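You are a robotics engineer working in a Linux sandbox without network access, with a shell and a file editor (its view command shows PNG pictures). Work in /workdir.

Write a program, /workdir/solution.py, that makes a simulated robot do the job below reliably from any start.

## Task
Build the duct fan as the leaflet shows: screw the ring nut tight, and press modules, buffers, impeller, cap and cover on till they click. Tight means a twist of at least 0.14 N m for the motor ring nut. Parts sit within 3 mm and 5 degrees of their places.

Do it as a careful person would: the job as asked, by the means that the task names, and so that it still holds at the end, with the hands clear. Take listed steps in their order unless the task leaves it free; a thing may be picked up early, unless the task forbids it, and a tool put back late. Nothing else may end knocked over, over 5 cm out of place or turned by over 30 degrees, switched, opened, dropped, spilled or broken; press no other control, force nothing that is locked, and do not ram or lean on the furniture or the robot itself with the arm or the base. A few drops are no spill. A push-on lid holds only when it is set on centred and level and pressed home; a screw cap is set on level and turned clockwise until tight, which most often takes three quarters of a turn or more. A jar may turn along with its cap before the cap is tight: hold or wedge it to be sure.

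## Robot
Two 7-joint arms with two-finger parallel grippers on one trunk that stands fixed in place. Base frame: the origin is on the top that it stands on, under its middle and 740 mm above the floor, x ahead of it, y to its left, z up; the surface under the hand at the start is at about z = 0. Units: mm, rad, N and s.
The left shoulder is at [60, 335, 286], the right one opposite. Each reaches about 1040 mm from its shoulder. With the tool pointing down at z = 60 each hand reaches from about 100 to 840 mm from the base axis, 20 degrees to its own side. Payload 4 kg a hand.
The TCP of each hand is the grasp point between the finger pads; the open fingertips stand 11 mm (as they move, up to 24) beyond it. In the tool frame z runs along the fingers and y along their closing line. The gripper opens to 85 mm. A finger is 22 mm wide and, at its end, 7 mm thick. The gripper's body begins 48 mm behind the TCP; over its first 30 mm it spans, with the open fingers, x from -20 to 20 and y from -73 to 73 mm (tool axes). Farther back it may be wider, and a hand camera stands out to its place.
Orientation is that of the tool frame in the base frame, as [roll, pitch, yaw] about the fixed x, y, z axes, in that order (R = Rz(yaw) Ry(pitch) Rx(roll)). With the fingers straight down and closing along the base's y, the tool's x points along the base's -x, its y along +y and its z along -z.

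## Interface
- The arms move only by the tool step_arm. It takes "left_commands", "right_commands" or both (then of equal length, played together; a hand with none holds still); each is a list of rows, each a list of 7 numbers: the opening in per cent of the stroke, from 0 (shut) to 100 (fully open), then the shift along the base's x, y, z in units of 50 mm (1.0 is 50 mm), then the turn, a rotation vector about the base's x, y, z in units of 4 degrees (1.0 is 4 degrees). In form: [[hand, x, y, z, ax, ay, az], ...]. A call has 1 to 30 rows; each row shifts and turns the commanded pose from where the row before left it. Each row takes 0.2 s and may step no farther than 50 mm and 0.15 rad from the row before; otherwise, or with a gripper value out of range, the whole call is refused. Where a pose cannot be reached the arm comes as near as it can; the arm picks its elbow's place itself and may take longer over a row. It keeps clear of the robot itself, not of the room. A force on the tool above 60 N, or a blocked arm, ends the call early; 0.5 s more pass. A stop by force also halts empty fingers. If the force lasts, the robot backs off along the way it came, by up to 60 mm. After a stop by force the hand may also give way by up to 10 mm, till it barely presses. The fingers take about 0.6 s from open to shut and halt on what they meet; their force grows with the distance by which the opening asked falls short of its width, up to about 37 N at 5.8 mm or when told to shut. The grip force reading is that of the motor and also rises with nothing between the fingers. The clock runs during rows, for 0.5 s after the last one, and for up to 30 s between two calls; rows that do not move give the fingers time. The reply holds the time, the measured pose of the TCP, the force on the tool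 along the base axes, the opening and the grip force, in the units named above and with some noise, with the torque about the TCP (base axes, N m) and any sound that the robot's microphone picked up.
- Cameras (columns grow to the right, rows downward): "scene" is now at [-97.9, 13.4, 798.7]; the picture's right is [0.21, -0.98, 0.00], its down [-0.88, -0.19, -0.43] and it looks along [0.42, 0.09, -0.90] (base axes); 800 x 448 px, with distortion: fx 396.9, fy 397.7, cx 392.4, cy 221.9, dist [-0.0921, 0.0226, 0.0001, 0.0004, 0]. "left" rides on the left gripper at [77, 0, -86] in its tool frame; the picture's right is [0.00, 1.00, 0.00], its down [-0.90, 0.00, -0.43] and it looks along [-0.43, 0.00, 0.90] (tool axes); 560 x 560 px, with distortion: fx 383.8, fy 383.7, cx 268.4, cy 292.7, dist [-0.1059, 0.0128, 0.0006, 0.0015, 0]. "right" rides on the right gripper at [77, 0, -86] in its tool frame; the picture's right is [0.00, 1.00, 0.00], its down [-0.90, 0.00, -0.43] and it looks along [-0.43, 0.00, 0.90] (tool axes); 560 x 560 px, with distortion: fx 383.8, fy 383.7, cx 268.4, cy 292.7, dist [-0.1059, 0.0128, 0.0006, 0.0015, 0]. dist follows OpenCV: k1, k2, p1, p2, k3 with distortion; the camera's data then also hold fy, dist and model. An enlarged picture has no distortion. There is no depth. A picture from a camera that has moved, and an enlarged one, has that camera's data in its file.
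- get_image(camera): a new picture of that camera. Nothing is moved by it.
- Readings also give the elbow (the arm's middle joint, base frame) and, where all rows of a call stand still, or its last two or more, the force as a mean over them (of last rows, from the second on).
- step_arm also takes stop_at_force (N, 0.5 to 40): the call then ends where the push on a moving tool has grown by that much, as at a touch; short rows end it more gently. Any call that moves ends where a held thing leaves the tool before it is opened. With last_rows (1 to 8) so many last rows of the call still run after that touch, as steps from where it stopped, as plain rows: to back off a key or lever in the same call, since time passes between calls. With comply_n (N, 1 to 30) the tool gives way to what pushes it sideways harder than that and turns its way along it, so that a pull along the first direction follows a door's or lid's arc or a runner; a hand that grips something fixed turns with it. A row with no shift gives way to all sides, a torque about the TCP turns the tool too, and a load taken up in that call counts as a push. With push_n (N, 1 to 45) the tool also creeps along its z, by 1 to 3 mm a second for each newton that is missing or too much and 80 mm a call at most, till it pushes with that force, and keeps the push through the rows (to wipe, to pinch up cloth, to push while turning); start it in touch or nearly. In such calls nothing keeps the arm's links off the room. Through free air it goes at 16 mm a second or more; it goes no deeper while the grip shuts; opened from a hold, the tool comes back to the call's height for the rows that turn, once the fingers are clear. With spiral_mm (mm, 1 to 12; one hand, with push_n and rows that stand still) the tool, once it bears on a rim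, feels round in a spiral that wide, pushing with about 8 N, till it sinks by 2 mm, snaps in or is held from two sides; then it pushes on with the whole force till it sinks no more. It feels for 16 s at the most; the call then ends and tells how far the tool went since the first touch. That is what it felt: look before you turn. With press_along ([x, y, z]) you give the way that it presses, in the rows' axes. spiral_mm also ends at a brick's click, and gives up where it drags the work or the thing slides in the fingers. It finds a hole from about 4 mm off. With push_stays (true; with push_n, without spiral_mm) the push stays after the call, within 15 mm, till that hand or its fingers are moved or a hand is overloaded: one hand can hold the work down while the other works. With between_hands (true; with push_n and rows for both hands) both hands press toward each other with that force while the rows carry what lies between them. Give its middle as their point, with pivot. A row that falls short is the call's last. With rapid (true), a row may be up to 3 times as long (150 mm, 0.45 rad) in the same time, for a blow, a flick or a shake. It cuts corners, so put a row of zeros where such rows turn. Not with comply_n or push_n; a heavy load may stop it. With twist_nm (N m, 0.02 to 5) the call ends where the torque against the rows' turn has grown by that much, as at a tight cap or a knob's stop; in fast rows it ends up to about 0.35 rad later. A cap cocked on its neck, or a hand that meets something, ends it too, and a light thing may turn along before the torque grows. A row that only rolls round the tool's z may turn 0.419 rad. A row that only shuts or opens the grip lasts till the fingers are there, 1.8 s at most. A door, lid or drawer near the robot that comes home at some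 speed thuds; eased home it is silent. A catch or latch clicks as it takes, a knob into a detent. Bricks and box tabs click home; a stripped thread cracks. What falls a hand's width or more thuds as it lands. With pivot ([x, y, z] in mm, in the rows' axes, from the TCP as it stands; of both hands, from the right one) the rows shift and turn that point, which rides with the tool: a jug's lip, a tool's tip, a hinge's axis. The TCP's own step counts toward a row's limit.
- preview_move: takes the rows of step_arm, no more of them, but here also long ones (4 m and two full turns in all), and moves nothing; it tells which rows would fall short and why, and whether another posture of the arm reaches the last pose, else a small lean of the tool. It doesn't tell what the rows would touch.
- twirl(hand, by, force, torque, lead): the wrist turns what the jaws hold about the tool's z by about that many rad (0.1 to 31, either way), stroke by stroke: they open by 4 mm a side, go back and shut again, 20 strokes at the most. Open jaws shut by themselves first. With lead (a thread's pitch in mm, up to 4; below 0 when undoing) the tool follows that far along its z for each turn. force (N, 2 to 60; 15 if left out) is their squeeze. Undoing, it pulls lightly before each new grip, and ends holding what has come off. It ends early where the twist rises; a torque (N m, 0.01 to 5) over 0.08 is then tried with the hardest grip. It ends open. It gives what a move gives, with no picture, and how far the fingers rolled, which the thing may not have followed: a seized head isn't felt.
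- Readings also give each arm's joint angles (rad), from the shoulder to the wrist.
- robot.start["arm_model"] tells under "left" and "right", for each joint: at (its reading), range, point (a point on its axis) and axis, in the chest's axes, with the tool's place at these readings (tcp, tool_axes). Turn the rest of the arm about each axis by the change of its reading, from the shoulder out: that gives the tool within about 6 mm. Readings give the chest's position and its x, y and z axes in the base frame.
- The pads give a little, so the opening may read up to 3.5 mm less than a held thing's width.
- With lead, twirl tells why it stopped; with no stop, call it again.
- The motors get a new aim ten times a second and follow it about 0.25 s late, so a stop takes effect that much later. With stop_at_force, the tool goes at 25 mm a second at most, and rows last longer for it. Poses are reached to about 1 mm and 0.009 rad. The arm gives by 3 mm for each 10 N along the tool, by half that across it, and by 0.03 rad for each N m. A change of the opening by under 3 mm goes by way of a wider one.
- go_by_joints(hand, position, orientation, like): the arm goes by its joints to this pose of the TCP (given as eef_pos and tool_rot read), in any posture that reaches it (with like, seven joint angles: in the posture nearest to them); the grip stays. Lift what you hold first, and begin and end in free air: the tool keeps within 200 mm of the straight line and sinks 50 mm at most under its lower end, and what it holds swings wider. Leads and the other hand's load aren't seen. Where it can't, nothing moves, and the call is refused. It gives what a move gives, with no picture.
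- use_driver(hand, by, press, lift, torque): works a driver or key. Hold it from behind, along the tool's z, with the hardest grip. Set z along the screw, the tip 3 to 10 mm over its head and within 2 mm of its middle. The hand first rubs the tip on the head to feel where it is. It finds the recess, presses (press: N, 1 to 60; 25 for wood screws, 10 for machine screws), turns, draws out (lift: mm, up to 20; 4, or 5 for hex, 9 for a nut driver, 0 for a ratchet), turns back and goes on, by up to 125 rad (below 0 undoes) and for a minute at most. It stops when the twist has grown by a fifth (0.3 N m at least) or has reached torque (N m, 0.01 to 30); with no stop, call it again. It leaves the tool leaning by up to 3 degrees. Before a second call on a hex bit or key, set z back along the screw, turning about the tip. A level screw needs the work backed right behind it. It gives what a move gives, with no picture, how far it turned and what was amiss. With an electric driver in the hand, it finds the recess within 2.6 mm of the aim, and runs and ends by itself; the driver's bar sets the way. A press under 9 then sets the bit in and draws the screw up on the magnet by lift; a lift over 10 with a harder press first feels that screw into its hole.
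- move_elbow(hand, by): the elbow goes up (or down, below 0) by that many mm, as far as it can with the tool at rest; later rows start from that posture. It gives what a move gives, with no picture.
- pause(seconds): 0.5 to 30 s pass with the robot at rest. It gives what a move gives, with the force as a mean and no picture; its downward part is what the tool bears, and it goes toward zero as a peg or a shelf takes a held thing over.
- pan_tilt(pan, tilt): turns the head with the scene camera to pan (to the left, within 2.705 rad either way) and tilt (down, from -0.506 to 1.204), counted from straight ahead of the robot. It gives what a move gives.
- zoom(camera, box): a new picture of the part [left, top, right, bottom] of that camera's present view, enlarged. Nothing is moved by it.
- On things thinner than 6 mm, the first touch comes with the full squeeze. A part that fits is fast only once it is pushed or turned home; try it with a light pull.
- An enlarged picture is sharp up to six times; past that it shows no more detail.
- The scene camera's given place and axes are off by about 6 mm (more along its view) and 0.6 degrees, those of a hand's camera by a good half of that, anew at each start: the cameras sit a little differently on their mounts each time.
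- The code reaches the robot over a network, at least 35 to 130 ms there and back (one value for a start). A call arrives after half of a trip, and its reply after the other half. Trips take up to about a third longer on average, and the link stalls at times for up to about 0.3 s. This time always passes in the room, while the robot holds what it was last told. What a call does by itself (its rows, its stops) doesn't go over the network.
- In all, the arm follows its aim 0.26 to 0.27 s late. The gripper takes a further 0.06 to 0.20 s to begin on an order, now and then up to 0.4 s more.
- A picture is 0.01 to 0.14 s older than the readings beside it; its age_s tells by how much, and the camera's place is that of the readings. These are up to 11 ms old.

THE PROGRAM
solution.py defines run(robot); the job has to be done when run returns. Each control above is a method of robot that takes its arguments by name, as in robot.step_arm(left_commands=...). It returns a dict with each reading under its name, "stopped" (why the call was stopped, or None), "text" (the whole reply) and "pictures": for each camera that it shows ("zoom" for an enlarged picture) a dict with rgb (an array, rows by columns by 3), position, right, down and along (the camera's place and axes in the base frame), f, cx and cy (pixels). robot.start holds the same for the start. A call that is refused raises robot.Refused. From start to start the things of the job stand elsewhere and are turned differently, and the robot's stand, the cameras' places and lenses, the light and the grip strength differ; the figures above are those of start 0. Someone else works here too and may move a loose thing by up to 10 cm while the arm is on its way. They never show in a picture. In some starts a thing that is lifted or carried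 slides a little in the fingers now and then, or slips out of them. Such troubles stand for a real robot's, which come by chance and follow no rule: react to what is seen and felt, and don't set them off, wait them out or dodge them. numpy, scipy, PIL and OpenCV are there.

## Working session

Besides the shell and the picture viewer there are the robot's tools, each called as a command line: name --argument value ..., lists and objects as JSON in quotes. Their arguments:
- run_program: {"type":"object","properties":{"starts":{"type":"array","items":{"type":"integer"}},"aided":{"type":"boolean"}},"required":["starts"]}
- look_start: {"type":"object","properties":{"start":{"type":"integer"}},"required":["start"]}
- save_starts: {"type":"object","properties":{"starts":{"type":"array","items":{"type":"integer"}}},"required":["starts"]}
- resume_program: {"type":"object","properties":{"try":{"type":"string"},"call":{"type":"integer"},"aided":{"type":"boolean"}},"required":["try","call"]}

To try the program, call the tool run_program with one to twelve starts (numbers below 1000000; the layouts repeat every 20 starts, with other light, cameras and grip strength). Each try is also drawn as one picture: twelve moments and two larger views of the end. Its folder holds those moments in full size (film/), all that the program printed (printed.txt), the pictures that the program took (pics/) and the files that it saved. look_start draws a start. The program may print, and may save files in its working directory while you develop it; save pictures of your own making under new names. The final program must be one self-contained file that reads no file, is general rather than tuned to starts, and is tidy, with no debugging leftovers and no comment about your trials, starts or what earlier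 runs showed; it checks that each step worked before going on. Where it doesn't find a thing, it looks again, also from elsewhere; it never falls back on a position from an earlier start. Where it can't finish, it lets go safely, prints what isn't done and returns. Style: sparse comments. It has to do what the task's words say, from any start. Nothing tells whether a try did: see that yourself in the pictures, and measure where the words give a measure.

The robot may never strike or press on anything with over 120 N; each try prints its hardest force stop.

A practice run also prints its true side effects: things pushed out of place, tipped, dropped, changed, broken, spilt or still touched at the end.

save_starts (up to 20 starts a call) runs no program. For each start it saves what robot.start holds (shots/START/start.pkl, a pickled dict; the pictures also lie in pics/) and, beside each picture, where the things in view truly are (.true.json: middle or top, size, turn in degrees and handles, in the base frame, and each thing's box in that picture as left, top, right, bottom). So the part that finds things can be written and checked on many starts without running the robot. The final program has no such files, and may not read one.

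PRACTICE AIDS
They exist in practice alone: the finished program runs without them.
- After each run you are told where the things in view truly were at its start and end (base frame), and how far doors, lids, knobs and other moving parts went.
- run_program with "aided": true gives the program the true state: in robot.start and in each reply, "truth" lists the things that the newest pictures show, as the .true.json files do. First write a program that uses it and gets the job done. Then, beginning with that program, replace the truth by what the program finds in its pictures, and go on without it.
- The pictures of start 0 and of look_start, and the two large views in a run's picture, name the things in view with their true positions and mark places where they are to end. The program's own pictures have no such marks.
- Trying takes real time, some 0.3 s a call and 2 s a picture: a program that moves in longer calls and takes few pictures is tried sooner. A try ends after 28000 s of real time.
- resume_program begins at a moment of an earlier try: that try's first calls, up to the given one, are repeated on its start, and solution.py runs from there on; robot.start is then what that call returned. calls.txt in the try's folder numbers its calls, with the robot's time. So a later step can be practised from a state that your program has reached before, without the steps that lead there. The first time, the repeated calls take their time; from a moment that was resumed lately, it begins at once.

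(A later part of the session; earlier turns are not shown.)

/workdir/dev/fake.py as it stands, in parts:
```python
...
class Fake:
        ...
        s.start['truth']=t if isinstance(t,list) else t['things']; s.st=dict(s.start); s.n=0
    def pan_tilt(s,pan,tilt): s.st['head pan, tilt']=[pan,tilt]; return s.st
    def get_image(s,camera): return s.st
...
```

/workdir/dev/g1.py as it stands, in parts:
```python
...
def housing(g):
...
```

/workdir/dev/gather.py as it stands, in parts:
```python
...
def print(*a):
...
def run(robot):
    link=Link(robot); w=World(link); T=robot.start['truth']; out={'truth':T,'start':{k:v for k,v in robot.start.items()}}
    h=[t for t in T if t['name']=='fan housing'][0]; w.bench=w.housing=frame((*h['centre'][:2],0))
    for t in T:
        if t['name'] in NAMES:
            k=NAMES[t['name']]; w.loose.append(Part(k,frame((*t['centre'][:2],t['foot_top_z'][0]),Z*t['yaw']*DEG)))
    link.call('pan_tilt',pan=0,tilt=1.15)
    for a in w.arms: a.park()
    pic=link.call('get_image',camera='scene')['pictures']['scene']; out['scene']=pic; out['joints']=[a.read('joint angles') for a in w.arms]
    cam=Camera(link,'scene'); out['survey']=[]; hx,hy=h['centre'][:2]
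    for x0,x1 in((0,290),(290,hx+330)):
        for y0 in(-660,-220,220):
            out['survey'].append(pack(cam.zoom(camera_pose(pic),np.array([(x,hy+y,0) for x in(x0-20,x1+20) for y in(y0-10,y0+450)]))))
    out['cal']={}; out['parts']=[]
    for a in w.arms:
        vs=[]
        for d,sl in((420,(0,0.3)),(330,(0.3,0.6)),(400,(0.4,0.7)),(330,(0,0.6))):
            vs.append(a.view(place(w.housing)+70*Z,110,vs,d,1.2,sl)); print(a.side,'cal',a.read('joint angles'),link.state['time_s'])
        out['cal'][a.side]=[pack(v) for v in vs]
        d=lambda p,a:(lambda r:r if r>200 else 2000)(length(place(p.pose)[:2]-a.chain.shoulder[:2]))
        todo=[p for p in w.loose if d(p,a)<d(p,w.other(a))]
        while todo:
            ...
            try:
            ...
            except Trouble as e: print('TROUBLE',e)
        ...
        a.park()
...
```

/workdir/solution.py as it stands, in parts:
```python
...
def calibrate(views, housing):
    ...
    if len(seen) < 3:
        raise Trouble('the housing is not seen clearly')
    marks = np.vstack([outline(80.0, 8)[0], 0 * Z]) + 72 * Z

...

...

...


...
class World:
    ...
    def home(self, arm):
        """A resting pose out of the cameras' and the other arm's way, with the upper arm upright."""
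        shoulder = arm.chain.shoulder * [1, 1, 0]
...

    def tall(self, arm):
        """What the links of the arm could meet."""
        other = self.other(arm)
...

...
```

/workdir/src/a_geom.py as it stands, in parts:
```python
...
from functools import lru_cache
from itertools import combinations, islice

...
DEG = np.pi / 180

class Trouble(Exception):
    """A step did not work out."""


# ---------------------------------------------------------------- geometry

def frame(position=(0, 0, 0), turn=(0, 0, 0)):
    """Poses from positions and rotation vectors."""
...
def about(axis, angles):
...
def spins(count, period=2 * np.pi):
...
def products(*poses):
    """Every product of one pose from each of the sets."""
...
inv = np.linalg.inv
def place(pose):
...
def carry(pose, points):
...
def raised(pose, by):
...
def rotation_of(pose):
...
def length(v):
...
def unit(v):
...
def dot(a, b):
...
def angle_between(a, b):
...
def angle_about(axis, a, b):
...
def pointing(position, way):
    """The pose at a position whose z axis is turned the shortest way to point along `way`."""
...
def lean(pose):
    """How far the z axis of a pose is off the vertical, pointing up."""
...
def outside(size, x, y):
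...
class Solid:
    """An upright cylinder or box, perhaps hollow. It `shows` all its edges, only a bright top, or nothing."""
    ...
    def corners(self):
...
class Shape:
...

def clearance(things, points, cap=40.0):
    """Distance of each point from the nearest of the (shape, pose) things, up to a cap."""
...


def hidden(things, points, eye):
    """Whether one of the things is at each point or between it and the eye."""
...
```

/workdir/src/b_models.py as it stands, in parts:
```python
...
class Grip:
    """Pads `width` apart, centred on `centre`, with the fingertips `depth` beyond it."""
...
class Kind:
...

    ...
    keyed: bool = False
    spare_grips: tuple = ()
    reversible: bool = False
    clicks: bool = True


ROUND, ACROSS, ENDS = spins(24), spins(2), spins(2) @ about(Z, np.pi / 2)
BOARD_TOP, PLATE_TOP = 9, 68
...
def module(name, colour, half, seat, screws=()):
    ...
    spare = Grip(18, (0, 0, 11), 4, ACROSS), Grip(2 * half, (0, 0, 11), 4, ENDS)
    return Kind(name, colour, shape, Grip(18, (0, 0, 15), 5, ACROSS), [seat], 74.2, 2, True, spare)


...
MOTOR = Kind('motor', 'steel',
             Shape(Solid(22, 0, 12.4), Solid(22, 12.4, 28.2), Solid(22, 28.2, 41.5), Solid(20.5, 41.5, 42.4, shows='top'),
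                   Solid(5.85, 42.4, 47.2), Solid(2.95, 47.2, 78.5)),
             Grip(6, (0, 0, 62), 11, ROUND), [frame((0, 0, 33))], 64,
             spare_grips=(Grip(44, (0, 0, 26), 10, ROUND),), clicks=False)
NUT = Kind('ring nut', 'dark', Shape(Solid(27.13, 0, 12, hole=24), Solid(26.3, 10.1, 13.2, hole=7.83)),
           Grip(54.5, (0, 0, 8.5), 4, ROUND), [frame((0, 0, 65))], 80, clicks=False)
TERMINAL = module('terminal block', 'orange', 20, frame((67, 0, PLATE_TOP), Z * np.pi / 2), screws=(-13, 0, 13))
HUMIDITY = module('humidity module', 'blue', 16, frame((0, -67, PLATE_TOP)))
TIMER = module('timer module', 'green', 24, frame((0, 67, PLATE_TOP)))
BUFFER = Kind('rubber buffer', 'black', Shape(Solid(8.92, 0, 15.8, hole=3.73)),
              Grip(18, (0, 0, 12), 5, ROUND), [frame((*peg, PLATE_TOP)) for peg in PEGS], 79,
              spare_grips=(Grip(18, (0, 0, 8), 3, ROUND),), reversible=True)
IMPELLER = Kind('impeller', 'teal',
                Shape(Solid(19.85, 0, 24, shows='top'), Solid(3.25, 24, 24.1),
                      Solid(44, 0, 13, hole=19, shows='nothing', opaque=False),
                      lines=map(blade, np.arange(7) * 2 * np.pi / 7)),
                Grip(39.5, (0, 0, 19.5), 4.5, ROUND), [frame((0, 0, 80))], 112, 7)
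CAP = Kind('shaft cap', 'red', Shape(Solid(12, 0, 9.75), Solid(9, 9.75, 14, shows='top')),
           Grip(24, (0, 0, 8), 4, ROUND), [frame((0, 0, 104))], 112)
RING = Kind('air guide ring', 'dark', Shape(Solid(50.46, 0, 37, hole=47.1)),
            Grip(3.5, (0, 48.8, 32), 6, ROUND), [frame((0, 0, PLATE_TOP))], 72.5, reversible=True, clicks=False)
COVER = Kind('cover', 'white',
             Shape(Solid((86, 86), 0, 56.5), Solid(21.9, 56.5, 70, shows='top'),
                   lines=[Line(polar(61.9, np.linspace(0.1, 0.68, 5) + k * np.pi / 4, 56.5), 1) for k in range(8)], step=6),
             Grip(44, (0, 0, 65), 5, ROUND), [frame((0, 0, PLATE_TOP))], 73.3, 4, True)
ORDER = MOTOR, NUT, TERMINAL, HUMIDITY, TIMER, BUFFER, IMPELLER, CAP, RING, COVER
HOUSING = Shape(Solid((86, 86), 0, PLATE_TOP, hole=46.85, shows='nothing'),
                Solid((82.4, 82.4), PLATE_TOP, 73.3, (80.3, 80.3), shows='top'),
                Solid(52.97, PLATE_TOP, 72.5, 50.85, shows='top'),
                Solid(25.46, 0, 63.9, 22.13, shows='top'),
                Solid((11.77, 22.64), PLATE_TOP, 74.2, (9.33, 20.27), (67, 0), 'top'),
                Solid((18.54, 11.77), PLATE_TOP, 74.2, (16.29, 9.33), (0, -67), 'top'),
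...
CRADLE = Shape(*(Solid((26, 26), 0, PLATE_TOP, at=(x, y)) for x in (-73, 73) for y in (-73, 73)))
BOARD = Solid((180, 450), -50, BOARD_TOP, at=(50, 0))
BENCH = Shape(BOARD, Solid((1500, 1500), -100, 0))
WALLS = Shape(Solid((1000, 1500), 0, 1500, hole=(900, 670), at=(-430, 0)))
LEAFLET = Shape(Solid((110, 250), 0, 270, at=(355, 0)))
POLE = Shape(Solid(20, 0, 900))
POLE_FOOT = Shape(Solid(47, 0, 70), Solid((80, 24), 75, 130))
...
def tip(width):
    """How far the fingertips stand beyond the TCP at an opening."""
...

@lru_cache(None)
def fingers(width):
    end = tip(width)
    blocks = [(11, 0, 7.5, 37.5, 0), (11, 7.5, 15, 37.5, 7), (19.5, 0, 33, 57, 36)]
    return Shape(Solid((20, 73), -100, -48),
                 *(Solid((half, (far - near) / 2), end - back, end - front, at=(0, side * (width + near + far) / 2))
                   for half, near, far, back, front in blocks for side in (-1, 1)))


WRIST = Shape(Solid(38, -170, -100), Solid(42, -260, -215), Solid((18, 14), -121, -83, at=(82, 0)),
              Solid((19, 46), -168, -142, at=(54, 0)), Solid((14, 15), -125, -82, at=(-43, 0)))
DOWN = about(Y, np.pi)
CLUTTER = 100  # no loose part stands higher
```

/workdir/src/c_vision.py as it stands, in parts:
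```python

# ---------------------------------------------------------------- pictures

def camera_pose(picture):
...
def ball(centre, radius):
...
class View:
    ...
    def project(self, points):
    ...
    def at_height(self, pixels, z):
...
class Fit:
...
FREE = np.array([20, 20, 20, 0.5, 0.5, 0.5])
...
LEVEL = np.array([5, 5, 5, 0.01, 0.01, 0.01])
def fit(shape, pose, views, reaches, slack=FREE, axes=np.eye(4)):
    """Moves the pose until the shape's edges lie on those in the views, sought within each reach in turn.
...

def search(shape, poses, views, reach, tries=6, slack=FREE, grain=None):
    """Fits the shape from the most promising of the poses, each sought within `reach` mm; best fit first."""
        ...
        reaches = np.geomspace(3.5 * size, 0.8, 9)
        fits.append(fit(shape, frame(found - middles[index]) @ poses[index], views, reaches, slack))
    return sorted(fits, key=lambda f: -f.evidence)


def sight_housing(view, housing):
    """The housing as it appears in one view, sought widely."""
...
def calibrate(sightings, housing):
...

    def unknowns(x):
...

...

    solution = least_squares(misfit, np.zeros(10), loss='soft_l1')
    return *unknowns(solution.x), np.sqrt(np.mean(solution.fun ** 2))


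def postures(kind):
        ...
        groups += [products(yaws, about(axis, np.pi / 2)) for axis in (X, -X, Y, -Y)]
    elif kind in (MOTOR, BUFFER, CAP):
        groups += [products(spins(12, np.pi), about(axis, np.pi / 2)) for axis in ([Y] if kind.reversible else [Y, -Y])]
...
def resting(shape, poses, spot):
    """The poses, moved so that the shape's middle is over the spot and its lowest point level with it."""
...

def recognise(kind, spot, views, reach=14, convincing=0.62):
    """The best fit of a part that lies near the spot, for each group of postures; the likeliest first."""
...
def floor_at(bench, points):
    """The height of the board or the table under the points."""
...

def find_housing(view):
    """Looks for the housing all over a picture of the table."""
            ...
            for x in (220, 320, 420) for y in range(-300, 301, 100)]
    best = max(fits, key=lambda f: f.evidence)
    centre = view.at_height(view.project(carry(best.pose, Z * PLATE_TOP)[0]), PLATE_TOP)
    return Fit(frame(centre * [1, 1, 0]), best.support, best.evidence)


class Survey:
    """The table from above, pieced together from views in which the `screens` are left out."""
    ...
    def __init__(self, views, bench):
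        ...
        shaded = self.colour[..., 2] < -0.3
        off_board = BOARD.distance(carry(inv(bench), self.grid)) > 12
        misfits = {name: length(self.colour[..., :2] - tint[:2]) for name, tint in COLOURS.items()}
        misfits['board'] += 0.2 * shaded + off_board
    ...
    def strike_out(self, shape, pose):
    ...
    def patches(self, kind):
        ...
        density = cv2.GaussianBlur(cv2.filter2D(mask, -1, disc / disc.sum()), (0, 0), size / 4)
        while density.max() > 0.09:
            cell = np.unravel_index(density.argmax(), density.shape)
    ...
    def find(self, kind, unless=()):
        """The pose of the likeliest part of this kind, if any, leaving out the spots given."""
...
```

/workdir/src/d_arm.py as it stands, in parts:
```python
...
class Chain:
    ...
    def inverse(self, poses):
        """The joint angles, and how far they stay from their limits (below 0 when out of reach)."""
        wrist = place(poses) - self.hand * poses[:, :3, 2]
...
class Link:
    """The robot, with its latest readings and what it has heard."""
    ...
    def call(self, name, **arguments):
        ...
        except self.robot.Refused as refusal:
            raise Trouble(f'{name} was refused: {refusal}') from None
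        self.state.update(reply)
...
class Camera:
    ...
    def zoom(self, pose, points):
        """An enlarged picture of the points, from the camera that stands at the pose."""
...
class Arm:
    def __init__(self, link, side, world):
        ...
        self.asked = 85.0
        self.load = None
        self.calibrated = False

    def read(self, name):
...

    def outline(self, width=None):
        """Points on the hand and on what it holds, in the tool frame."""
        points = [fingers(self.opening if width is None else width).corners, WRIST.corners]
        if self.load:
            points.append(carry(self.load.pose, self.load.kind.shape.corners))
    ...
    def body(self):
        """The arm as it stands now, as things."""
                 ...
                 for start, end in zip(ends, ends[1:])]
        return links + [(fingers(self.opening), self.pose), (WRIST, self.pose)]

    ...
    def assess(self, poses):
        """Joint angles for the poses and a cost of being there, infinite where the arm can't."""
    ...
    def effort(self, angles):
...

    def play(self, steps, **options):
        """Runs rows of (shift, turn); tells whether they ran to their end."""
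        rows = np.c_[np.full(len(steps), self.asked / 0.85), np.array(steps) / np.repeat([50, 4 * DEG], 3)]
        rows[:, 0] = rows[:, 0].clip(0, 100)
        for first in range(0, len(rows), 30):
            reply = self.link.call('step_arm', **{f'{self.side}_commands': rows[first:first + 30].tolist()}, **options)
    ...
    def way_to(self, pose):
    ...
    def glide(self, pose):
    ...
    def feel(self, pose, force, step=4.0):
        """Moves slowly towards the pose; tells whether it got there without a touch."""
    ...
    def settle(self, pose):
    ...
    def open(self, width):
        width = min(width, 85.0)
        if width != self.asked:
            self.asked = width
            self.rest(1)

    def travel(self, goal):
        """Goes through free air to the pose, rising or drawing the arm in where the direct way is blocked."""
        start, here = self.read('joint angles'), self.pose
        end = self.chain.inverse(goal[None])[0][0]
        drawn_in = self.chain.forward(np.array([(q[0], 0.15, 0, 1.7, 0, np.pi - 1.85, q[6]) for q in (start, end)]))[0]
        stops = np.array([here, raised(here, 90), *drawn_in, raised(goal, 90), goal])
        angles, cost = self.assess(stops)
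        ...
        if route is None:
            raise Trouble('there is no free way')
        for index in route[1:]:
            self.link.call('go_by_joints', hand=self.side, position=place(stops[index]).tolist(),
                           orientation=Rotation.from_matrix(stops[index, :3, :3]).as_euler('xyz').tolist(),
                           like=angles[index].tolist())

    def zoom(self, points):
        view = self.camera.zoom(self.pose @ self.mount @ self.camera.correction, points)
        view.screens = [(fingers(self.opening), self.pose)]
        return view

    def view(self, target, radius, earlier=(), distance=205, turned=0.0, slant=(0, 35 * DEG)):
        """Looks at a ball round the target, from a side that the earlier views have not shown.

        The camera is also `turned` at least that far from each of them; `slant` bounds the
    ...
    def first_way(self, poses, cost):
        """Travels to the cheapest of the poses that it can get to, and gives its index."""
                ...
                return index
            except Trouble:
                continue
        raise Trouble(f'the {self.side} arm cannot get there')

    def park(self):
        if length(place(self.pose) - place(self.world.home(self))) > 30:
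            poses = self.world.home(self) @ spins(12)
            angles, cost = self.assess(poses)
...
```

```bash
cd /workdir && python3 - <<'E'
s=open('src/c_vision.py').read()
s=s.replace("self.grid)) > 12\n","self.grid)) > 4\n").replace("while density.max() > 0.09:","while density.max() > 0.07:")
s=s.replace("def recognise(kind, spot, views, reach=14, convincing=0.62):","def recognise(kind, spot, views, reach, convincing):")
open('src/c_vision.py','w').write(s)

s=open('src/a_geom.py').read()
s=s.replace('''class Trouble(Exception):
    """A step did not work out."""
''','''class Trouble(Exception):
    """A step did not work out."""


class Blocked(Trouble):
    """The arm cannot go where it is asked to, and has not moved there."""
''')
s=s.replace('''def hidden(things, points, eye):''','''def gap(shape, poses, things):
    """How near the shape, at each of the poses, comes to the things."""
    room = clearance(things, carry(poses, shape.corners)).min(1)
    marks = np.vstack([carry(pose, other.corners) for other, pose in things])
    marks = marks[length(marks - place(poses).mean(0)) < 130 + length(np.ptp(place(poses), axis=0)) / 2]
    return np.minimum(room, clearance([(shape, np.eye(4))], carry(inv(poses), marks)).min(1, initial=np.inf))


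def hidden(things, points, eye):''')
open('src/a_geom.py','w').write(s)

s=open('src/b_models.py').read()
s=s.replace('''DOWN = about(Y, np.pi)
''','''

@lru_cache(None)
def hand(width):
    return Shape(*fingers(width).solids, *WRIST.solids)


DOWN = about(Y, np.pi)
''')
s=s.replace("POLE = Shape(Solid(20, 0, 900))","POLE = Shape(Solid((40, 20), 0, 400, at=(-22, 0)), Solid((95, 40), 400, 900, at=(-95, 0)))")
s=s.replace("    spare_grips: tuple = ()\n","    spare_grips: tuple = ()\n    may_lie: bool = False\n")
s=s.replace("74.2, 2, True, spare)","74.2, 2, True, spare, True)")
s=s.replace("spare_grips=(Grip(44, (0, 0, 26), 10, ROUND),), clicks=False)","spare_grips=(Grip(44, (0, 0, 26), 8, ROUND),), may_lie=True, clicks=False)")
s=s.replace("spare_grips=(Grip(18, (0, 0, 8), 3, ROUND),), reversible=True)","may_lie=True, reversible=True)")
s=s.replace("[frame((0, 0, 104))], 112)","[frame((0, 0, 104))], 112, may_lie=True)")
s=s.replace("Grip(3.5, (0, 48.8, 32), 6, ROUND)","Grip(3.5, (0, 48.8, 33), 5, ROUND)")
open('src/b_models.py','w').write(s)
s=open('src/c_vision.py').read()
s=s.replace("elif kind in (MOTOR, BUFFER, CAP):","elif kind.may_lie:")
open('src/c_vision.py','w').write(s)

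s=open('src/d_arm.py').read()
s=s.replace("raise Trouble(f'{name} was refused: {refusal}') from None","raise Blocked(f'{name} was refused: {refusal}') from None")
s=s.replace("raise Trouble('there is no free way')","raise Blocked('there is no free way')")
s=s.replace('''        self.load = None
        self.calibrated = False
''','''        self.load = None
        self.housing = None
''')
s=s.replace('''    def outline(self, width=None):
        """Points on the hand and on what it holds, in the tool frame."""
        points = [fingers(self.opening if width is None else width).corners, WRIST.corners]
''','''    def check_load(self):
        if self.load and self.read('opening') < 2:
            self.world.lose(self)
            raise Trouble('the part is not between the fingers')

    def outline(self):
        """Points on the hand and on what it holds, in the tool frame."""
        points = [hand(self.opening).corners]
''')
s=s.replace("return links + [(fingers(self.opening), self.pose), (WRIST, self.pose)]","return links + [(hand(self.opening), self.pose)]")
s=s.replace('''**options)
            if reply['stopped']:
                return False
''','''**options)
            self.check_load()
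            if reply['stopped']:
                return False
''')
s=s.replace('''        width = min(width, 85.0)
        if width != self.asked:
            self.asked = width
            self.rest(1)
''','''        width = min(width, 85.0)
        if width != self.asked:
            self.asked = width
            self.rest(1)

    def rise(self, height=CLUTTER + 15):
        """Goes straight up till the hand and its load are above a height."""
        missing = height - carry(self.pose, self.outline())[:, 2].min()
        if missing > 3 and not self.glide(raised(self.pose, missing)):
            raise Trouble('the hand was stopped on its way up')
''')
s=s.replace('''            self.link.call('go_by_joints', hand=self.side, position=place(stops[index]).tolist(),
                           orientation=Rotation.from_matrix(stops[index, :3, :3]).as_euler('xyz').tolist(),
                           like=angles[index].tolist())
''','''            reply = self.link.call('go_by_joints', hand=self.side, position=place(stops[index]).tolist(),
                                   orientation=Rotation.from_matrix(stops[index, :3, :3]).as_euler('xyz').tolist(),
                                   like=angles[index].tolist())
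            self.check_load()
            if reply['stopped']:
                raise Trouble(f'the {self.side} arm was stopped on its way')
''')
s=s.replace('''        view.screens = [(fingers(self.opening), self.pose)]
        return view
''','''        view.screens = [(fingers(self.opening), self.pose)]
        return view

    def zoom_on(self, shape, pose, margin):
        return self.zoom(np.vstack([carry(pose, shape.corners) + shift for shift in outline(float(margin), 4)[0]]))
''')
s=s.replace('''            except Trouble:
                continue
        raise Trouble(f'the {self.side} arm cannot get there')''','''            except Blocked:
                continue
        raise Blocked(f'the {self.side} arm cannot get there')''')
s=s.replace('''            poses = self.world.home(self) @ spins(12)''','''            self.rise()
            poses = self.world.home(self) @ spins(12)''')
open('src/d_arm.py','w').write(s)
E
cat > src/e_world.py <<'E'


# ---------------------------------------------------------------- the workplace

@dataclass(eq=False)
class Part:
    """Its pose is in the base frame while it lies loose, the tool's while it is held, the housing's once fitted."""
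    kind: Kind
    pose: np.ndarray

    @property
    def middle(self):
        return carry(self.pose, self.kind.shape.middle)[0]


class World:
    """What is known of where things are, and the ways of finding out."""

    def __init__(self, link):
        self.link = link
        self.bench = self.housing = None
        self.loose, self.fitted = [], []
        self.last_seen = None
        self.head = Camera(link, 'scene')
        self.arms = [Arm(link, side, self) for side in ('left', 'right')]

    def other(self, arm):
        return self.arms[arm is self.arms[0]]

    def home(self, arm):
        """A resting pose out of the cameras' and the other arm's way, with the upper arm upright."""
        shoulder = arm.chain.shoulder * [1, 1, 0]
        aside = np.sign(shoulder[1]) * 420 + place(self.bench)[1]
        way = unit(np.array([330, aside, 0]) - shoulder)
        return frame(shoulder + 320 * way + 390 * Z, Z * (np.arctan2(way[1], way[0]) + np.pi)) @ DOWN

    @property
    def pan(self):
        return about(Z, self.link.state['head pan, tilt'][0])

    def tall(self, arm):
        """What the links of the arm could meet."""
        other = self.other(arm)
        tool = place(other.pose)
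        columns = Shape(Solid(50, 0, 760, at=other.chain.shoulder[:2]), Solid(50, 0, 340, at=arm.chain.shoulder[:2]),
                        Solid(100, tool[2] - 30, 760, at=tool[:2]))
        return [(columns, np.eye(4)), (POLE, self.pan), (WALLS, self.bench), (LEAFLET, self.bench)]

    def assembly(self, housing):
        return [(HOUSING, housing)] + [(part.kind.shape, housing @ part.pose) for part in self.fitted]

    def scenery(self, without=()):
        """What stands on the table."""
        loose = [(part.kind.shape, part.pose) for part in self.loose if part not in without]
        return [(POLE_FOOT, self.pan), (CRADLE, self.bench), *self.assembly(self.housing), *loose]

    def obstacles(self, arm, without=()):
        return self.tall(arm) + [(BENCH, self.bench)] + self.scenery(without)

    def free_seats(self, kind):
        taken = [place(part.pose) for part in self.fitted if part.kind is kind]
        return [seat for seat in kind.seats if all(length(place(seat) - spot) > 5 for spot in taken)]

    def missing(self, kind):
        return len(self.free_seats(kind)) - sum(part.kind is kind for part in self.loose)

    def lose(self, arm):
        self.last_seen, arm.load = place(arm.pose), None

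    def turn_head(self, pan):
        """Gives the pose of the head's camera."""
        self.link.call('pan_tilt', pan=pan, tilt=1.15)
        return camera_pose(self.link.call('get_image', camera='scene')['pictures']['scene'])

    def call_on(self, arm, spot):
        """Takes the other arm, and the head's bracket if it is near the spot, out of the way."""
        self.other(arm).park()
        bearing = np.arctan2(spot[1], spot[0])
        pan = bearing - np.sign(bearing if abs(bearing) > 0.3 else -arm.chain.shoulder[1]) * np.pi / 2
        if length(spot[:2]) < 190 and abs(pan - self.link.state['head pan, tilt'][0]) > 0.3:
            arm.park()
            self.link.call('pan_tilt', pan=pan, tilt=1.15)

    def find_housing(self):
        for pan in 0.0, 0.4, -0.4:
            eye = self.turn_head(pan)
            rough = find_housing(self.head.zoom(eye, ball(330 * X, 450)))
            view = self.head.zoom(eye, ball(place(rough) + PLATE_TOP * Z, 135))
            found = search(HOUSING, products(rough, about(Z, np.array([-1.5, 0, 1.5]) * DEG)), [view], 12, 2, LEVEL, 1)[0]
            if found.support > 0.35:
                self.bench = self.housing = level_with(view, found.pose)
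                return eye
        raise Trouble('the housing is not found')

    def calibrate(self, arm):
        """Measures the hand camera's mount, and the housing as this arm has it."""
        plate = place(self.housing) + PLATE_TOP * Z
        self.call_on(arm, plate)
        views, sightings = [], []
        for distance, slant in 2 * [(420, (0, 0.3)), (330, (0.3, 0.6)), (400, (0.4, 0.7)), (330, (0, 0.6))]:
            views.append(arm.view(plate, 110, views, distance, 1.2, slant))
            found = sight_housing(views[-1], self.housing)
            if found.support > 0.45:
                sightings.append((views[-1], found.pose))
            if len(sightings) == 4:
                arm.camera.correction, arm.housing = calibrate(sightings, self.housing)
                return
        raise Trouble('the housing is not seen clearly')

    def prepare(self):
        eye = self.find_housing()
        for arm in self.arms:
            self.calibrate(arm)
        centre = np.mean([place(arm.housing) for arm in self.arms], axis=0) * [1, 1, 0]
        self.head.correction = inv(eye) @ frame(centre - place(self.bench)) @ eye
        self.bench = self.housing = frame(centre)
        self.survey(ORDER)

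    def screens(self):
        return self.scenery() + [(LEAFLET, self.bench)] + self.arms[0].body() + self.arms[1].body()

    def collect(self, views, doubted):
        """Adds the missing parts that the views show, and gives the map of what they leave unseen."""
        for view in views:
            view.screens = self.screens()
        survey = Survey(views, self.bench)
        unseen = survey.source < 0
        for kind in IMPELLER, TERMINAL, HUMIDITY, TIMER, CAP, COVER, RING, NUT, MOTOR, BUFFER:
            for _ in range(self.missing(kind)):
                pose = survey.find(kind, [part.middle for part in doubted if part.kind is kind])
                if pose is None:
                    break
                self.loose.append(Part(kind, pose))
                survey.strike_out(kind.shape, pose)
        return survey.grid, unseen | (survey.source < 0)

    def survey(self, wanted, doubted=()):
        """Finds the loose parts anew from the head; the hands look where it cannot till the wanted ones are there."""
        for arm in self.arms:
            arm.park()
        eye = self.turn_head(0.0)
        far, aside = place(self.bench)[:2] + [350, 0]
        tiles = [np.array([(x, aside + left + y, 0) for x in span for y in (-230, 230)])
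                 for span in ((-40, 310), (270, far)) for left in (-440, 0, 440)]
        self.loose = []
        grid, unseen = self.collect([self.head.zoom(eye, tile) for tile in tiles], doubted)
        likely = np.exp(-(length(grid - place(self.bench)) / 420) ** 2) * (grid[..., 0] > 20)
        if self.last_seen is not None:
            likely += 2 * np.exp(-(length((grid - self.last_seen)[..., :2]) / 150) ** 2)
        solid = [(LEAFLET, self.bench), *self.scenery(), self.arms[0].body()[0], self.arms[1].body()[0]]
        likely *= np.where(unseen, 1, 0.05) * (clearance(solid, grid, 5.0) > 4)
        likely *= length((grid - place(self.bench))[..., :2]) > 86
        for _ in range(16):
            if not any(map(self.missing, wanted)):
                return
            spot = grid.reshape(-1, 3)[np.argmax(cv2.GaussianBlur(likely, (0, 0), 15) * (likely > 0))]
            likely *= np.where(length(grid - spot) < 40, 0.2, 1)
            try:
                view = self.with_nearer_arm(spot, lambda arm: (arm.view(spot, 45, (), 330), arm.zoom(ball(spot, 200)))[1])
            except Blocked:
                continue
            likely *= np.where(self.collect([view], doubted)[1], 1, 0.02)

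    def with_nearer_arm(self, spot, action):
        def awkwardness(arm):
            far = length((spot - arm.chain.shoulder)[:2])
            return abs(far - 380) + 3 * max(150 - far, 0)

        first, second = sorted(self.arms, key=awkwardness)
        try:
            self.call_on(first, spot)
            return action(first)
        except Blocked:
            self.call_on(second, spot)
            return action(second)

    def inspect(self, part, arm):
        """Measures the part's pose from close by; tells whether it is there."""
        kind, views, radius = part.kind, [], part.kind.shape.radius + 18
        pose = part.pose
        for slant in (0, 0.6), (0, 0.6), (0.6, 1.0), (0.6, 1.0):
            middle = carry(pose, kind.shape.middle)[0]
            views.append(arm.view(middle, min(radius, 125), views, slant=slant))
            views[-1].screens += self.scenery([part])
            if len(views) % 2:
                continue
            under = np.r_[middle[:2], carry(pose, kind.shape.corners)[:, 2].min()]
            found = recognise(kind, under, views, 18, 0.6)[0]
            self.dbg = found, views  # DEV
            if found.support < 0.25:
                return False
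            pose = found.pose
            if found.support > 0.48 and (lean(pose) < 25 * DEG or kind.reversible):
                break
        if found.support > 0.38:
            part.pose = self.settled(kind, pose)
        return found.support > 0.38

    def settled(self, kind, pose):
        """The pose, right way up if it may be, and exactly flat on the floor if it is nearly so."""
        shape = kind.shape
        if kind.reversible and lean(pose) > np.pi / 2:
            pose = pose @ turned_over(shape)
        if not kind.folds and lean(pose) > 3 * DEG:
            pose = pose @ about(Z, angle_about(pose[:3, 2], pose[:3, 1], np.cross(Z, pose[:3, 2])))
        faces = np.vstack([pose[:3, :3].T, -pose[:3, :3].T])
        up = faces[np.argmax(faces[:, 2])]
        middle = carry(pose, shape.middle)[0]
        under = np.r_[middle[:2], floor_at(self.bench, middle[None])]
        flat = resting(shape, inv(pointing((0, 0, 0), up)) @ pose, under)
        near = angle_between(up, Z) < 3 * DEG and length(carry(flat, shape.middle)[0] - middle) < 3.5
        return flat if near else pose

    def measure_housing(self, arm):
        """Refits the housing in a picture from where the hand is; tells whether that worked."""
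        view = arm.zoom_on(HOUSING, arm.housing, 3)
        view.screens += self.assembly(arm.housing)[1:]
        if arm.load:
            view.screens.append((arm.load.kind.shape, arm.pose @ arm.load.pose))
        found = search(HOUSING, arm.housing[None], [view], 3, 1, np.array([2, 2, 2, 0.001, 0.001, 0.01]), 0.4)[0]
        self.dbg = found, [view]  # DEV
        if found.support > 0.4 and found.evidence > 15:
            arm.housing = found.pose
            self.housing = frame(place(found.pose) * [1, 1, 0])
            return True
        return False
E
cat > src/f_plan.py <<'E'


# ---------------------------------------------------------------- choosing how to hold and where to put

PLAY = 8  # the fingers open by this much more than a part's width to leave it
STEEPEST = 68 * DEG


@dataclass
class Grasp:
    arm: Arm
    pose: np.ndarray
    held: np.ndarray
    width: float
    opening: float
    cost: float


@lru_cache(None)
def holds(kind):
    """For each grip: its width, and the tool poses in the part's frame that hold it well, with their costs."""
    result = []
    tilts = np.r_[0, np.outer([8, 16, 24, 32, 45, 60, 75, 90, 105, 120, 135, 150, 165], [-1, 1]).ravel(), 180]
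    for grip in kind.grip, *kind.spare_grips:
        end = tip(grip.width)
        slides = np.array([(aside, 0, deeper) for deeper in (0, -2, -4, -6, 2) for aside in (0, -3, 3, -6, 6)])
        poses = products(frame(grip.centre), about(Y, tilts * DEG), DOWN, frame(slides + (grip.depth - end) * Z))
        pads = np.array([[(x, side * (grip.width / 2 - 0.7), end - z) for x in range(-10, 11, 2) for z in range(1, 26, 2)]
                         for side in (-1, 1)])
        touch = np.min([(kind.shape.distance(carry(poses, pad)) < 0.2).sum(1) for pad in pads], axis=0)
        cost = 2 * np.maximum(1 - touch / touch[0], 0) + np.tile(0.08 * length(slides), len(tilts))
        good = (touch > 0.4 * touch[0]) & (gap(hand(grip.width + PLAY), poses, [(kind.shape, np.eye(4))]) > 1.5)
        cost += 0.5 * (grip is not kind.grip)
        result.append((grip.width, products(grip.turns, poses[good]), np.tile(cost[good], len(grip.turns))))
    return result


def rests(kind, tools, width):
    """How a part may be set down by tools that hold it: upright, on either side, upside down; with their costs."""
    closing = unit(tools[:, :3, 1] * [1, 1, 0])
    turns = frame(turn=np.array([0, 0.5, -0.5, 1])[:, None, None] * np.pi * closing)
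    lying = resting(kind.shape, turns, np.zeros(3))
    leans = lean(lying @ tools @ DOWN)
    possible = (leans < STEEPEST) & (carry(lying @ tools, hand(width).corners)[..., 2].min(-1) > 1.4)
    side = 8 if kind.may_lie else np.inf
    return lying, np.where(possible, np.array([0, side, side, 30])[:, None] + 1.5 * leans ** 2, np.inf)


def aligned(kind, held, width):
    """Whether the hand holds the part from straight above, as fitting it needs."""
    return (width == kind.grip.width) & (lean(held @ DOWN) < 5 * DEG)


def crowding(room, least):
    return np.where(room > least, 0.25 * np.maximum(least + 9 - room, 0), np.inf)


def lift_for(poses, points, height=CLUTTER + 15):
    return np.maximum(height - carry(poses, points)[..., 2].min(-1), 30)


def seatings(arm, kind, held):
    """The part's possible poses in the housing, the tool poses for them, and their costs."""
    targets = products(arm.world.free_seats(kind), spins(kind.folds if kind.keyed else 24))
    poses = arm.housing @ targets @ inv(held)
    angles, cost = arm.assess(poses)
    cost += arm.assess(raised(poses, 75))[1] + 0.2 * arm.effort(angles)
    inward = (place(arm.housing) - place(poses)) * [1, 1, 0]
    cost -= dot(poses[:, :3, 0], inward) / 100
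    things = arm.world.assembly(arm.housing) + arm.world.tall(arm)
    room = np.minimum(*(gap(hand(kind.grip.width + more), poses, things) for more in (0, PLAY)))
    return targets, poses, cost + crowding(room, -0.3) / 2


def best_grasp(world, part, avoid):
    """The grasp that leads to fitting the part soonest. `avoid` holds the tool poses of failed ones."""
    kind, best = part.kind, None
    ways_up = [part.pose]
    if kind.reversible and lean(part.pose) > 70 * DEG:
        ways_up.append(part.pose @ turned_over(kind.shape))
    for way_up, (width, tools, quality) in product(ways_up, holds(kind)):
        poses = way_up @ tools
        easy = (lean(poses @ DOWN) < STEEPEST) & (abs(poses[:, 2, 1]) < 0.5)
        easy[easy] = clearance([(BENCH, world.bench)], carry(poses[easy], fingers(width).corners)).min(1) > 1.2
        if not easy.any():
            continue
        poses, held, base = poses[easy], inv(tools[easy]), quality[easy]
        base += 1.5 * lean(poses @ DOWN) ** 2 + 4 * abs(poses[:, 2, 1])
        relay = 6 + rests(kind, tools[easy], width)[1][:3 if lean(way_up) > 2 else 1].min(0)
        for failed in avoid:
            base += 3 * np.exp(-(length(rotation_of(poses @ inv(failed))) / 0.5) ** 2)
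        for arm in world.arms:
            angles, cost = arm.assess(poses)
            lifts = lift_for(poses, fingers(width).corners) + kind.shape.radius / 2
            cost += base + arm.assess(raised(poses, lifts))[1] + 0.3 * arm.effort(angles)
            cost += abs(length((part.middle - arm.chain.shoulder)[:2]) - 420) / 300
            direct = aligned(kind, held, width)
            fitting = {index: seatings(arm, kind, held[index])[2].min() for index in np.flatnonzero(direct)[:1]}
            cost += np.where(direct, np.minimum(relay, sum(fitting.values()) / 3), relay)
            order = np.argsort(cost)
            for batch in np.array_split(order, 1 + len(order) // 60):
                if not cost[batch[0]] < (best.cost if best else np.inf):
                    break
                for opening, penalty in (min(max(width + 16, 22), 85), 0), (width + PLAY, 1):
                    things = world.tall(arm) + world.scenery([part])
                    room = np.min([gap(hand(opening), raised(poses[batch], up), things) for up in (0, 25, 60)], axis=0)
                    own = gap(hand(opening), poses[batch], [(kind.shape, part.pose)]) > 1
                    total = np.where(own, cost[batch] + crowding(room, 1.5) + penalty, np.inf)
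                    index = batch[total.argmin()]
                    if total.min() < (best.cost if best else np.inf):
                        best = Grasp(arm, poses[index], held[index], width, opening, total.min())
    if best is None:
        raise Trouble(f'there is no way to take hold of the {kind.name}')
    return best


def resting_places(arm):
    """Tool poses that set the load down on a free, flat spot, and their costs."""
    world, kind, held = arm.world, arm.load.kind, arm.load.pose
    lying, posture_cost = (a[:, 0] for a in rests(kind, inv(held)[None], arm.opening))
    if np.isinf(posture_cost).all():
        posture_cost = lean(lying @ inv(held) @ DOWN)
    x, y = np.meshgrid(np.arange(100, 600, 25), place(world.bench)[1] + np.arange(-550, 551, 25))
    spots = np.c_[x.ravel(), y.ravel(), 0 * x.ravel()].astype(float)
    size = length(kind.shape.corners[:, :2]).max() if posture_cost.argmin() in (0, 3) else kind.shape.radius
    spots = spots[abs(outside(BOARD.size, *(carry(inv(world.bench), spots)[:, :2] - BOARD.at).T)) > size + 6]
    spots[:, 2] = floor_at(world.bench, spots)
    things = world.tall(arm) + world.scenery()
    room = clearance(things, spots + 8 * Z, size + 70) - size
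    reach = length((spots - arm.chain.shoulder)[:, :2])
    spot_cost = np.where(room > 8, (70 - room) / 12, np.inf) + ((reach - 430) / 130) ** 2
    spot_cost += length(spots - place(arm.pose)) / 300 + 3 * (length(spots) < 230)
    best = np.argsort(spot_cost)[:20]
    poses = products(frame(spots[best]), spins(12), lying[posture_cost.argmin()] @ inv(held))
    angles, cost = arm.assess(poses)
    cost += np.repeat(spot_cost[best], 12) + arm.assess(raised(poses, 110))[1] + 0.3 * arm.effort(angles)
    return poses, cost + crowding(gap(hand(arm.opening + PLAY), poses, things), 8)
E
cat > src/g_job.py <<'E'


# ---------------------------------------------------------------- the job

IN_FINGERS = np.array([2, 0.1, 0.25, 0.002, 0.01, 0.004])
SLID = np.array([10, 0.5, 10, 0.02, 0.5, 0.05])
TWIST = 0.28  # N m, twice what counts as tight


class Job:
    def __init__(self, robot):
        self.link = Link(robot)
        self.world = World(self.link)

    def locate(self, kind):
        """A loose part of the kind, measured from close by."""
        world, doubted = self.world, []
        for _ in range(5):
            known = [part for part in world.loose if part.kind is kind]
            if known:
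                part = known[-1]
                if world.with_nearer_arm(part.middle, lambda arm: world.inspect(part, arm)):
                    return part
                world.last_seen = part.middle
                doubted.append(part)
            world.survey([kind], doubted[1:])
        raise Trouble(f'the {kind.name} is not found')

    def take(self, part, grasp):
        world, arm, shape = self.world, grasp.arm, part.kind.shape
        world.call_on(arm, part.middle)
        arm.open(grasp.opening)
        tips = fingers(grasp.opening).corners
        arm.travel(raised(grasp.pose, lift_for(grasp.pose, tips)))
        close_by = lift_for(grasp.pose, tips, carry(part.pose, shape.corners)[:, 2].max() + 6)
        if not arm.feel(raised(grasp.pose, close_by), 5):
            raise Trouble('something is in the way')
        view = arm.zoom_on(shape, part.pose, 8)
        view.screens += world.scenery([part])
        found = fit(shape, part.pose, [view], np.geomspace(3, 0.8, 8), np.array([3, 3, 0.1, 0.002, 0.002, 0.05]))
        self.dbg = found, [view]  # DEV
        if found.support < 0.3:
            raise Trouble(f'the {part.kind.name} is no longer where it was')
        goal = found.pose @ inv(part.pose) @ grasp.pose
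        part.pose = found.pose
        arm.settle(raised(goal, close_by))
        if not arm.feel(goal, 4) and length(arm.way_to(goal)[:3]) > 2.5:
            raise Trouble('the fingers met something on their way down')
        held = frame(place(inv(arm.pose) @ goal) * [1, 0, 1]) @ grasp.held
        arm.open(0)
        if not grasp.width - 3 < arm.read('opening') < grasp.width + 4:
            arm.open(grasp.opening)
            raise Trouble(f'the fingers did not close on the {part.kind.name}')
        world.loose.remove(part)
        arm.load = Part(part.kind, held)
        arm.rise()
        self.measure_load(arm)

    def measure_load(self, arm):
        """Measures how the part sits in the fingers, where it may have slid."""
        load, shape, tool = arm.load, arm.load.kind.shape, arm.pose
        view = arm.zoom_on(shape, tool @ load.pose, 10)
        found = fit(shape, tool @ load.pose, [view], np.geomspace(2, 0.6, 7), IN_FINGERS, tool)
        if found.support < 0.55:
            pads = tool @ frame((tip(arm.opening) - 6) * Z)
            starts = products(pads, frame(np.outer([0, -4, 4, 8], Z)), about(Y, np.arange(-36, 37, 6) * DEG),
                              inv(pads) @ tool @ load.pose)
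            slid = search(shape, starts, [view], 10, 5, SLID, axes=tool)[0]
            if slid.evidence > found.evidence + 5 + 0.15 * abs(found.evidence):
                found = slid
        self.dbg = found, [view]  # DEV
        if found.support < 0.3:
            raise Trouble(f'the {load.kind.name} is not seen in the fingers')
        load.pose = inv(tool) @ found.pose

    def release(self, arm):
        """Lets go, and gives the part as it then lies."""
        part = Part(arm.load.kind, arm.pose @ arm.load.pose)
        arm.load = None
        self.world.loose.append(part)
        arm.open(arm.opening + PLAY)
        return part

    def put_aside(self, arm):
        arm.rise()
        poses, cost = resting_places(arm)
        goal = poses[arm.first_way(raised(poses, lift_for(poses, arm.outline())), cost)]
        arm.feel(raised(goal, 8), 4)
        arm.feel(raised(goal, -8), 2.5, 1.5)
        self.release(arm)
        arm.rise()

    def aim(self, arm):
        """Brings the load to just above its seat, and gives its pose there in the housing."""
        kind = arm.load.kind
        targets, poses, cost = seatings(arm, kind, arm.load.pose)
        seat_height = place(targets)[0, 2]
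        target = targets[arm.first_way(raised(poses, max(kind.entry + 15, 128) - seat_height), cost)]

        def above(height):
            return raised(arm.housing @ target @ inv(arm.load.pose), kind.entry + height - seat_height)

        for height in 14, 3:
            self.measure_load(arm)
            self.world.measure_housing(arm)
            if not aligned(kind, arm.load.pose, kind.grip.width) or np.isinf(seatings(arm, kind, arm.load.pose)[2]).all():
                raise Trouble(f'the {kind.name} has slid in the fingers')
            arm.settle(raised(above(0), place(arm.pose)[2] - place(above(0))[2]))
            if not arm.feel(above(height), 4):
                raise Trouble('something is in the way over the seat')
        arm.settle(above(3))
        return target

    def insert(self, arm):
        kind = arm.load.kind
        target = self.aim(arm)

        def left():
            return place(arm.pose @ arm.load.pose)[2] - place(arm.housing @ target)[2]

        clicks = self.link.clicks
        arm.feel(raised(arm.pose, -left() - 3), 4, 1.5)
        rest = 5 if kind is NUT else 0
        if left() > rest + 3 and self.link.clicks == clicks:
            arm.rest(6, push_n=10, spiral_mm=3)
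        if left() > rest + 3 and self.link.clicks == clicks:
            raise Trouble(f'the {kind.name} does not go in')
        if kind is NUT:
            self.screw(arm, target)
        elif not kind.clicks:
            arm.rest(6, push_n=5)
        for force in 10, 15, 20:
            if kind.clicks and self.link.clicks == clicks:
                arm.rest(8, push_n=force)
        part = self.release(arm)
        if kind.clicks and self.link.clicks == clicks:
            self.press(arm, part)
        arm.rise(max(kind.shape.corners[:, 2].max() + place(target)[2] + 20, CLUTTER + 15))
        self.check_fit(arm, part, target, self.link.clicks > clicks)

    def press(self, arm, part):
        """Presses a part home with the fingertips."""
        clicks, top = self.link.clicks, carry(part.pose, part.kind.shape.corners)[:, 2].max()
        arm.rise(top + 12)
        arm.open(9)
        arm.feel(raised(arm.pose, -30), 4, 2)
        for force in 20, 30, 40:
            if self.link.clicks == clicks:
                arm.rest(8, push_n=force)

    def screw(self, arm, target):
        """Turns the nut down, stroke by stroke, till it twice resists with the full twist."""
        centre = place(arm.housing @ target)
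        grip_height = place(arm.pose)[2]
        turned, stops = 0.0, 0
        load, arm.load = arm.load, None
        for _ in range(14):
            roll = arm.read('joint angles')[6]
            step = 0.3 if turned < 12 and not stops else 0.1
            count = int(min(roll + 2.0, 4.0 if step > 0.2 else 3.0) / step)
            through = count < 1 or arm.play([(0, 0, 0, 0, 0, -step)] * count, twist_nm=TWIST)
            rolled = roll - arm.read('joint angles')[6]
            turned += rolled
            stops = 0 if through else stops + 1 if rolled < 0.6 else 1
            self.dbg2 = turned, stops  # DEV
            if stops == 2:
                break
            arm.open(NUT.grip.width + 10)
            if through:
                back = 2.0 - arm.read('joint angles')[6]
                arm.play([(0, 0, 0, 0, 0, back / 10)] * 10)
            height = grip_height - min(turned * 1.5 / (2 * np.pi), 5)
            heading = angle_about(Z, Y, arm.pose[:3, 1])
            arm.settle(frame((*centre[:2], height), Z * heading) @ DOWN)
            arm.open(0)
        arm.load = load
        load.pose = frame(place(load.pose) * Z) @ DOWN
        if stops < 2:
            raise Trouble('the ring nut does not get tight')

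    def check_fit(self, arm, part, target, clicked):
        """Counts the part as fitted if it is seen in its place."""
        world, kind = self.world, part.kind
        world.loose.remove(part)
        fitted = Part(kind, target)
        world.fitted.append(fitted)
        world.measure_housing(arm)
        seat = arm.housing @ target
        view = arm.zoom_on(kind.shape, seat, 8)
        view.screens += world.assembly(arm.housing)[:-1]
        yaws = spins(1) if kind.keyed or not kind.folds else spins(6, 2 * np.pi / kind.folds)
        found = search(kind.shape, seat @ yaws, [view], 4, 2, np.array([0.3, 0.3, 4, 0.02, 0.02, 0.3]))[0]
        self.dbg = found, [view]  # DEV
        self.dbg3 = place(inv(seat) @ found.pose), lean(inv(seat) @ found.pose)  # DEV
        in_place = found.support > 0.3 and length(place(found.pose) - place(seat)) < 2.5 and lean(found.pose) < 4 * DEG
        if not (clicked or in_place and not kind.clicks):
            world.fitted.remove(fitted)
            world.loose.append(part)
            raise Trouble(f'the {kind.name} is not home')

    def recover(self):
        """Leaves both hands empty and in free air."""
        for arm in self.world.arms:
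            if arm.load:
                self.put_aside(arm)
            arm.rise()

    def fit_one(self, kind):
        failed = []
        for _ in range(10):
            try:
                self.recover()
                part = self.locate(kind)
                if kind is COVER:
                    self.world.remeasure()
                grasp = best_grasp(self.world, part, failed)
                failed.append(grasp.pose)
                self.take(part, grasp)
                if aligned(kind, grasp.arm.load.pose, grasp.width):
                    self.insert(grasp.arm)
                    return
            except Trouble as trouble:
                print(f'{kind.name}: {trouble}')
        raise Trouble(f'the {kind.name} could not be fitted')


def run(robot):
    job = Job(robot)
    world = job.world
    try:
        world.prepare()
        for kind in ORDER:
            while world.free_seats(kind):
                job.fit_one(kind)
    except Trouble as trouble:
        print(f'Stopped: {trouble}.')
    for arm in world.arms:
        arm.park()
    undone = [kind.name for kind in ORDER if world.free_seats(kind)]
    print('Not fitted: ' + ', '.join(undone) if undone else 'The fan is built.')
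E
python3 - <<'E'
s=open('/workdir/src/a_geom.py').read()
s=s.replace("combinations, islice","combinations, islice, product")
s=s.replace('''def clearance(things''','''def turned_over(shape):
    return frame(shape.middle, np.pi * Y) @ frame(-shape.middle)


def clearance(things''')
open('/workdir/src/a_geom.py','w').write(s)
s=open('/workdir/src/c_vision.py').read()
s=s.replace('''    best = max(fits, key=lambda f: f.evidence)
    centre = view.at_height(view.project(carry(best.pose, Z * PLATE_TOP)[0]), PLATE_TOP)
    return Fit(frame(centre * [1, 1, 0]), best.support, best.evidence)
''','''    return level_with(view, max(fits, key=lambda f: f.evidence).pose)
''')
s=s.replace('''def find_housing(view):''','''def level_with(view, housing):
    """The housing's pose, moved along the line of sight to its proper height."""
    plate = view.at_height(view.project(carry(housing, Z * PLATE_TOP)[0]), PLATE_TOP)
    return frame(plate * [1, 1, 0], rotation_of(housing) * Z)


def find_housing(view):''')
s=s.replace("def search(shape, poses, views, reach, tries=6, slack=FREE, grain=None):","def search(shape, poses, views, reach, tries, slack=FREE, grain=None, axes=np.eye(4)):")
s=s.replace("views, reaches, slack))\n    return sorted(fits, key=lambda f: -f.evidence)","views, reaches, slack, axes))\n    return sorted(fits, key=lambda f: -f.evidence)")
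s=s.replace('''    solution = least_squares(misfit, np.zeros(10), loss='soft_l1')
    return *unknowns(solution.x), np.sqrt(np.mean(solution.fun ** 2))''','''    return unknowns(least_squares(misfit, np.zeros(10), loss='soft_l1').x)''')
open('/workdir/src/c_vision.py','w').write(s)
s=open('/workdir/src/e_world.py').read()
s=s.replace("self.bench = self.housing = frame(centre)\n","self.bench = self.housing = frame(centre, rotation_of(self.arms[0].housing @ self.arms[1].housing) / 2)\n")
s=s.replace("frame(place(found.pose) * [1, 1, 0])\n            return True\n        return False\n","""frame(place(found.pose) * [1, 1, 0], rotation_of(found.pose) * Z)
            return True
        return False

    def remeasure(self):
        for arm in self.arms:
            self.call_on(arm, place(self.housing))
            arm.view(place(self.housing) + PLATE_TOP * Z, 60, (), 240, slant=(0, 0.2))
            self.measure_housing(arm)
""")
open('/workdir/src/e_world.py','w').write(s)
E
grep -n "class Chain" -A3 src/d_arm.py | head; cd /workdir; python3 -c "
import sys; sys.path.insert(0,'dev'); from lib import *
for k in ORDER:
    t=time.time(); h=holds(k); print(k.name,[(w,len(p)//len(g.turns)) for (w,p,c),g in zip(h,(k.grip,*k.spare_grips))],round(time.time()-t,2))
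"
```

```text
5:class Chain:
6-    """Kinematics of an arm with its elbow up."""
7-
8-    def __init__(self, model, chest):
motor [(6, 345), (44, 692)] 0.33
ring nut [(54.5, 605)] 0.06
terminal block [(18, 696), (18, 700), (40, 0)] 0.26
humidity module [(18, 696), (18, 700), (32, 0)] 0.13
timer module [(18, 696), (18, 700), (48, 0)] 0.13
rubber buffer [(18, 627)] 0.04
impeller [(39.5, 93)] 0.08
shaft cap [(24, 552)] 0.05
air guide ring [(3.5, 160)] 0.04
cover [(44, 188)] 0.05/tmp/fan.py:1247: RuntimeWarning: invalid value encountered in divide
  cost = 2 * np.maximum(1 - touch / touch[0], 0) + np.tile(0.08 * length(slides), len(tilts))
```

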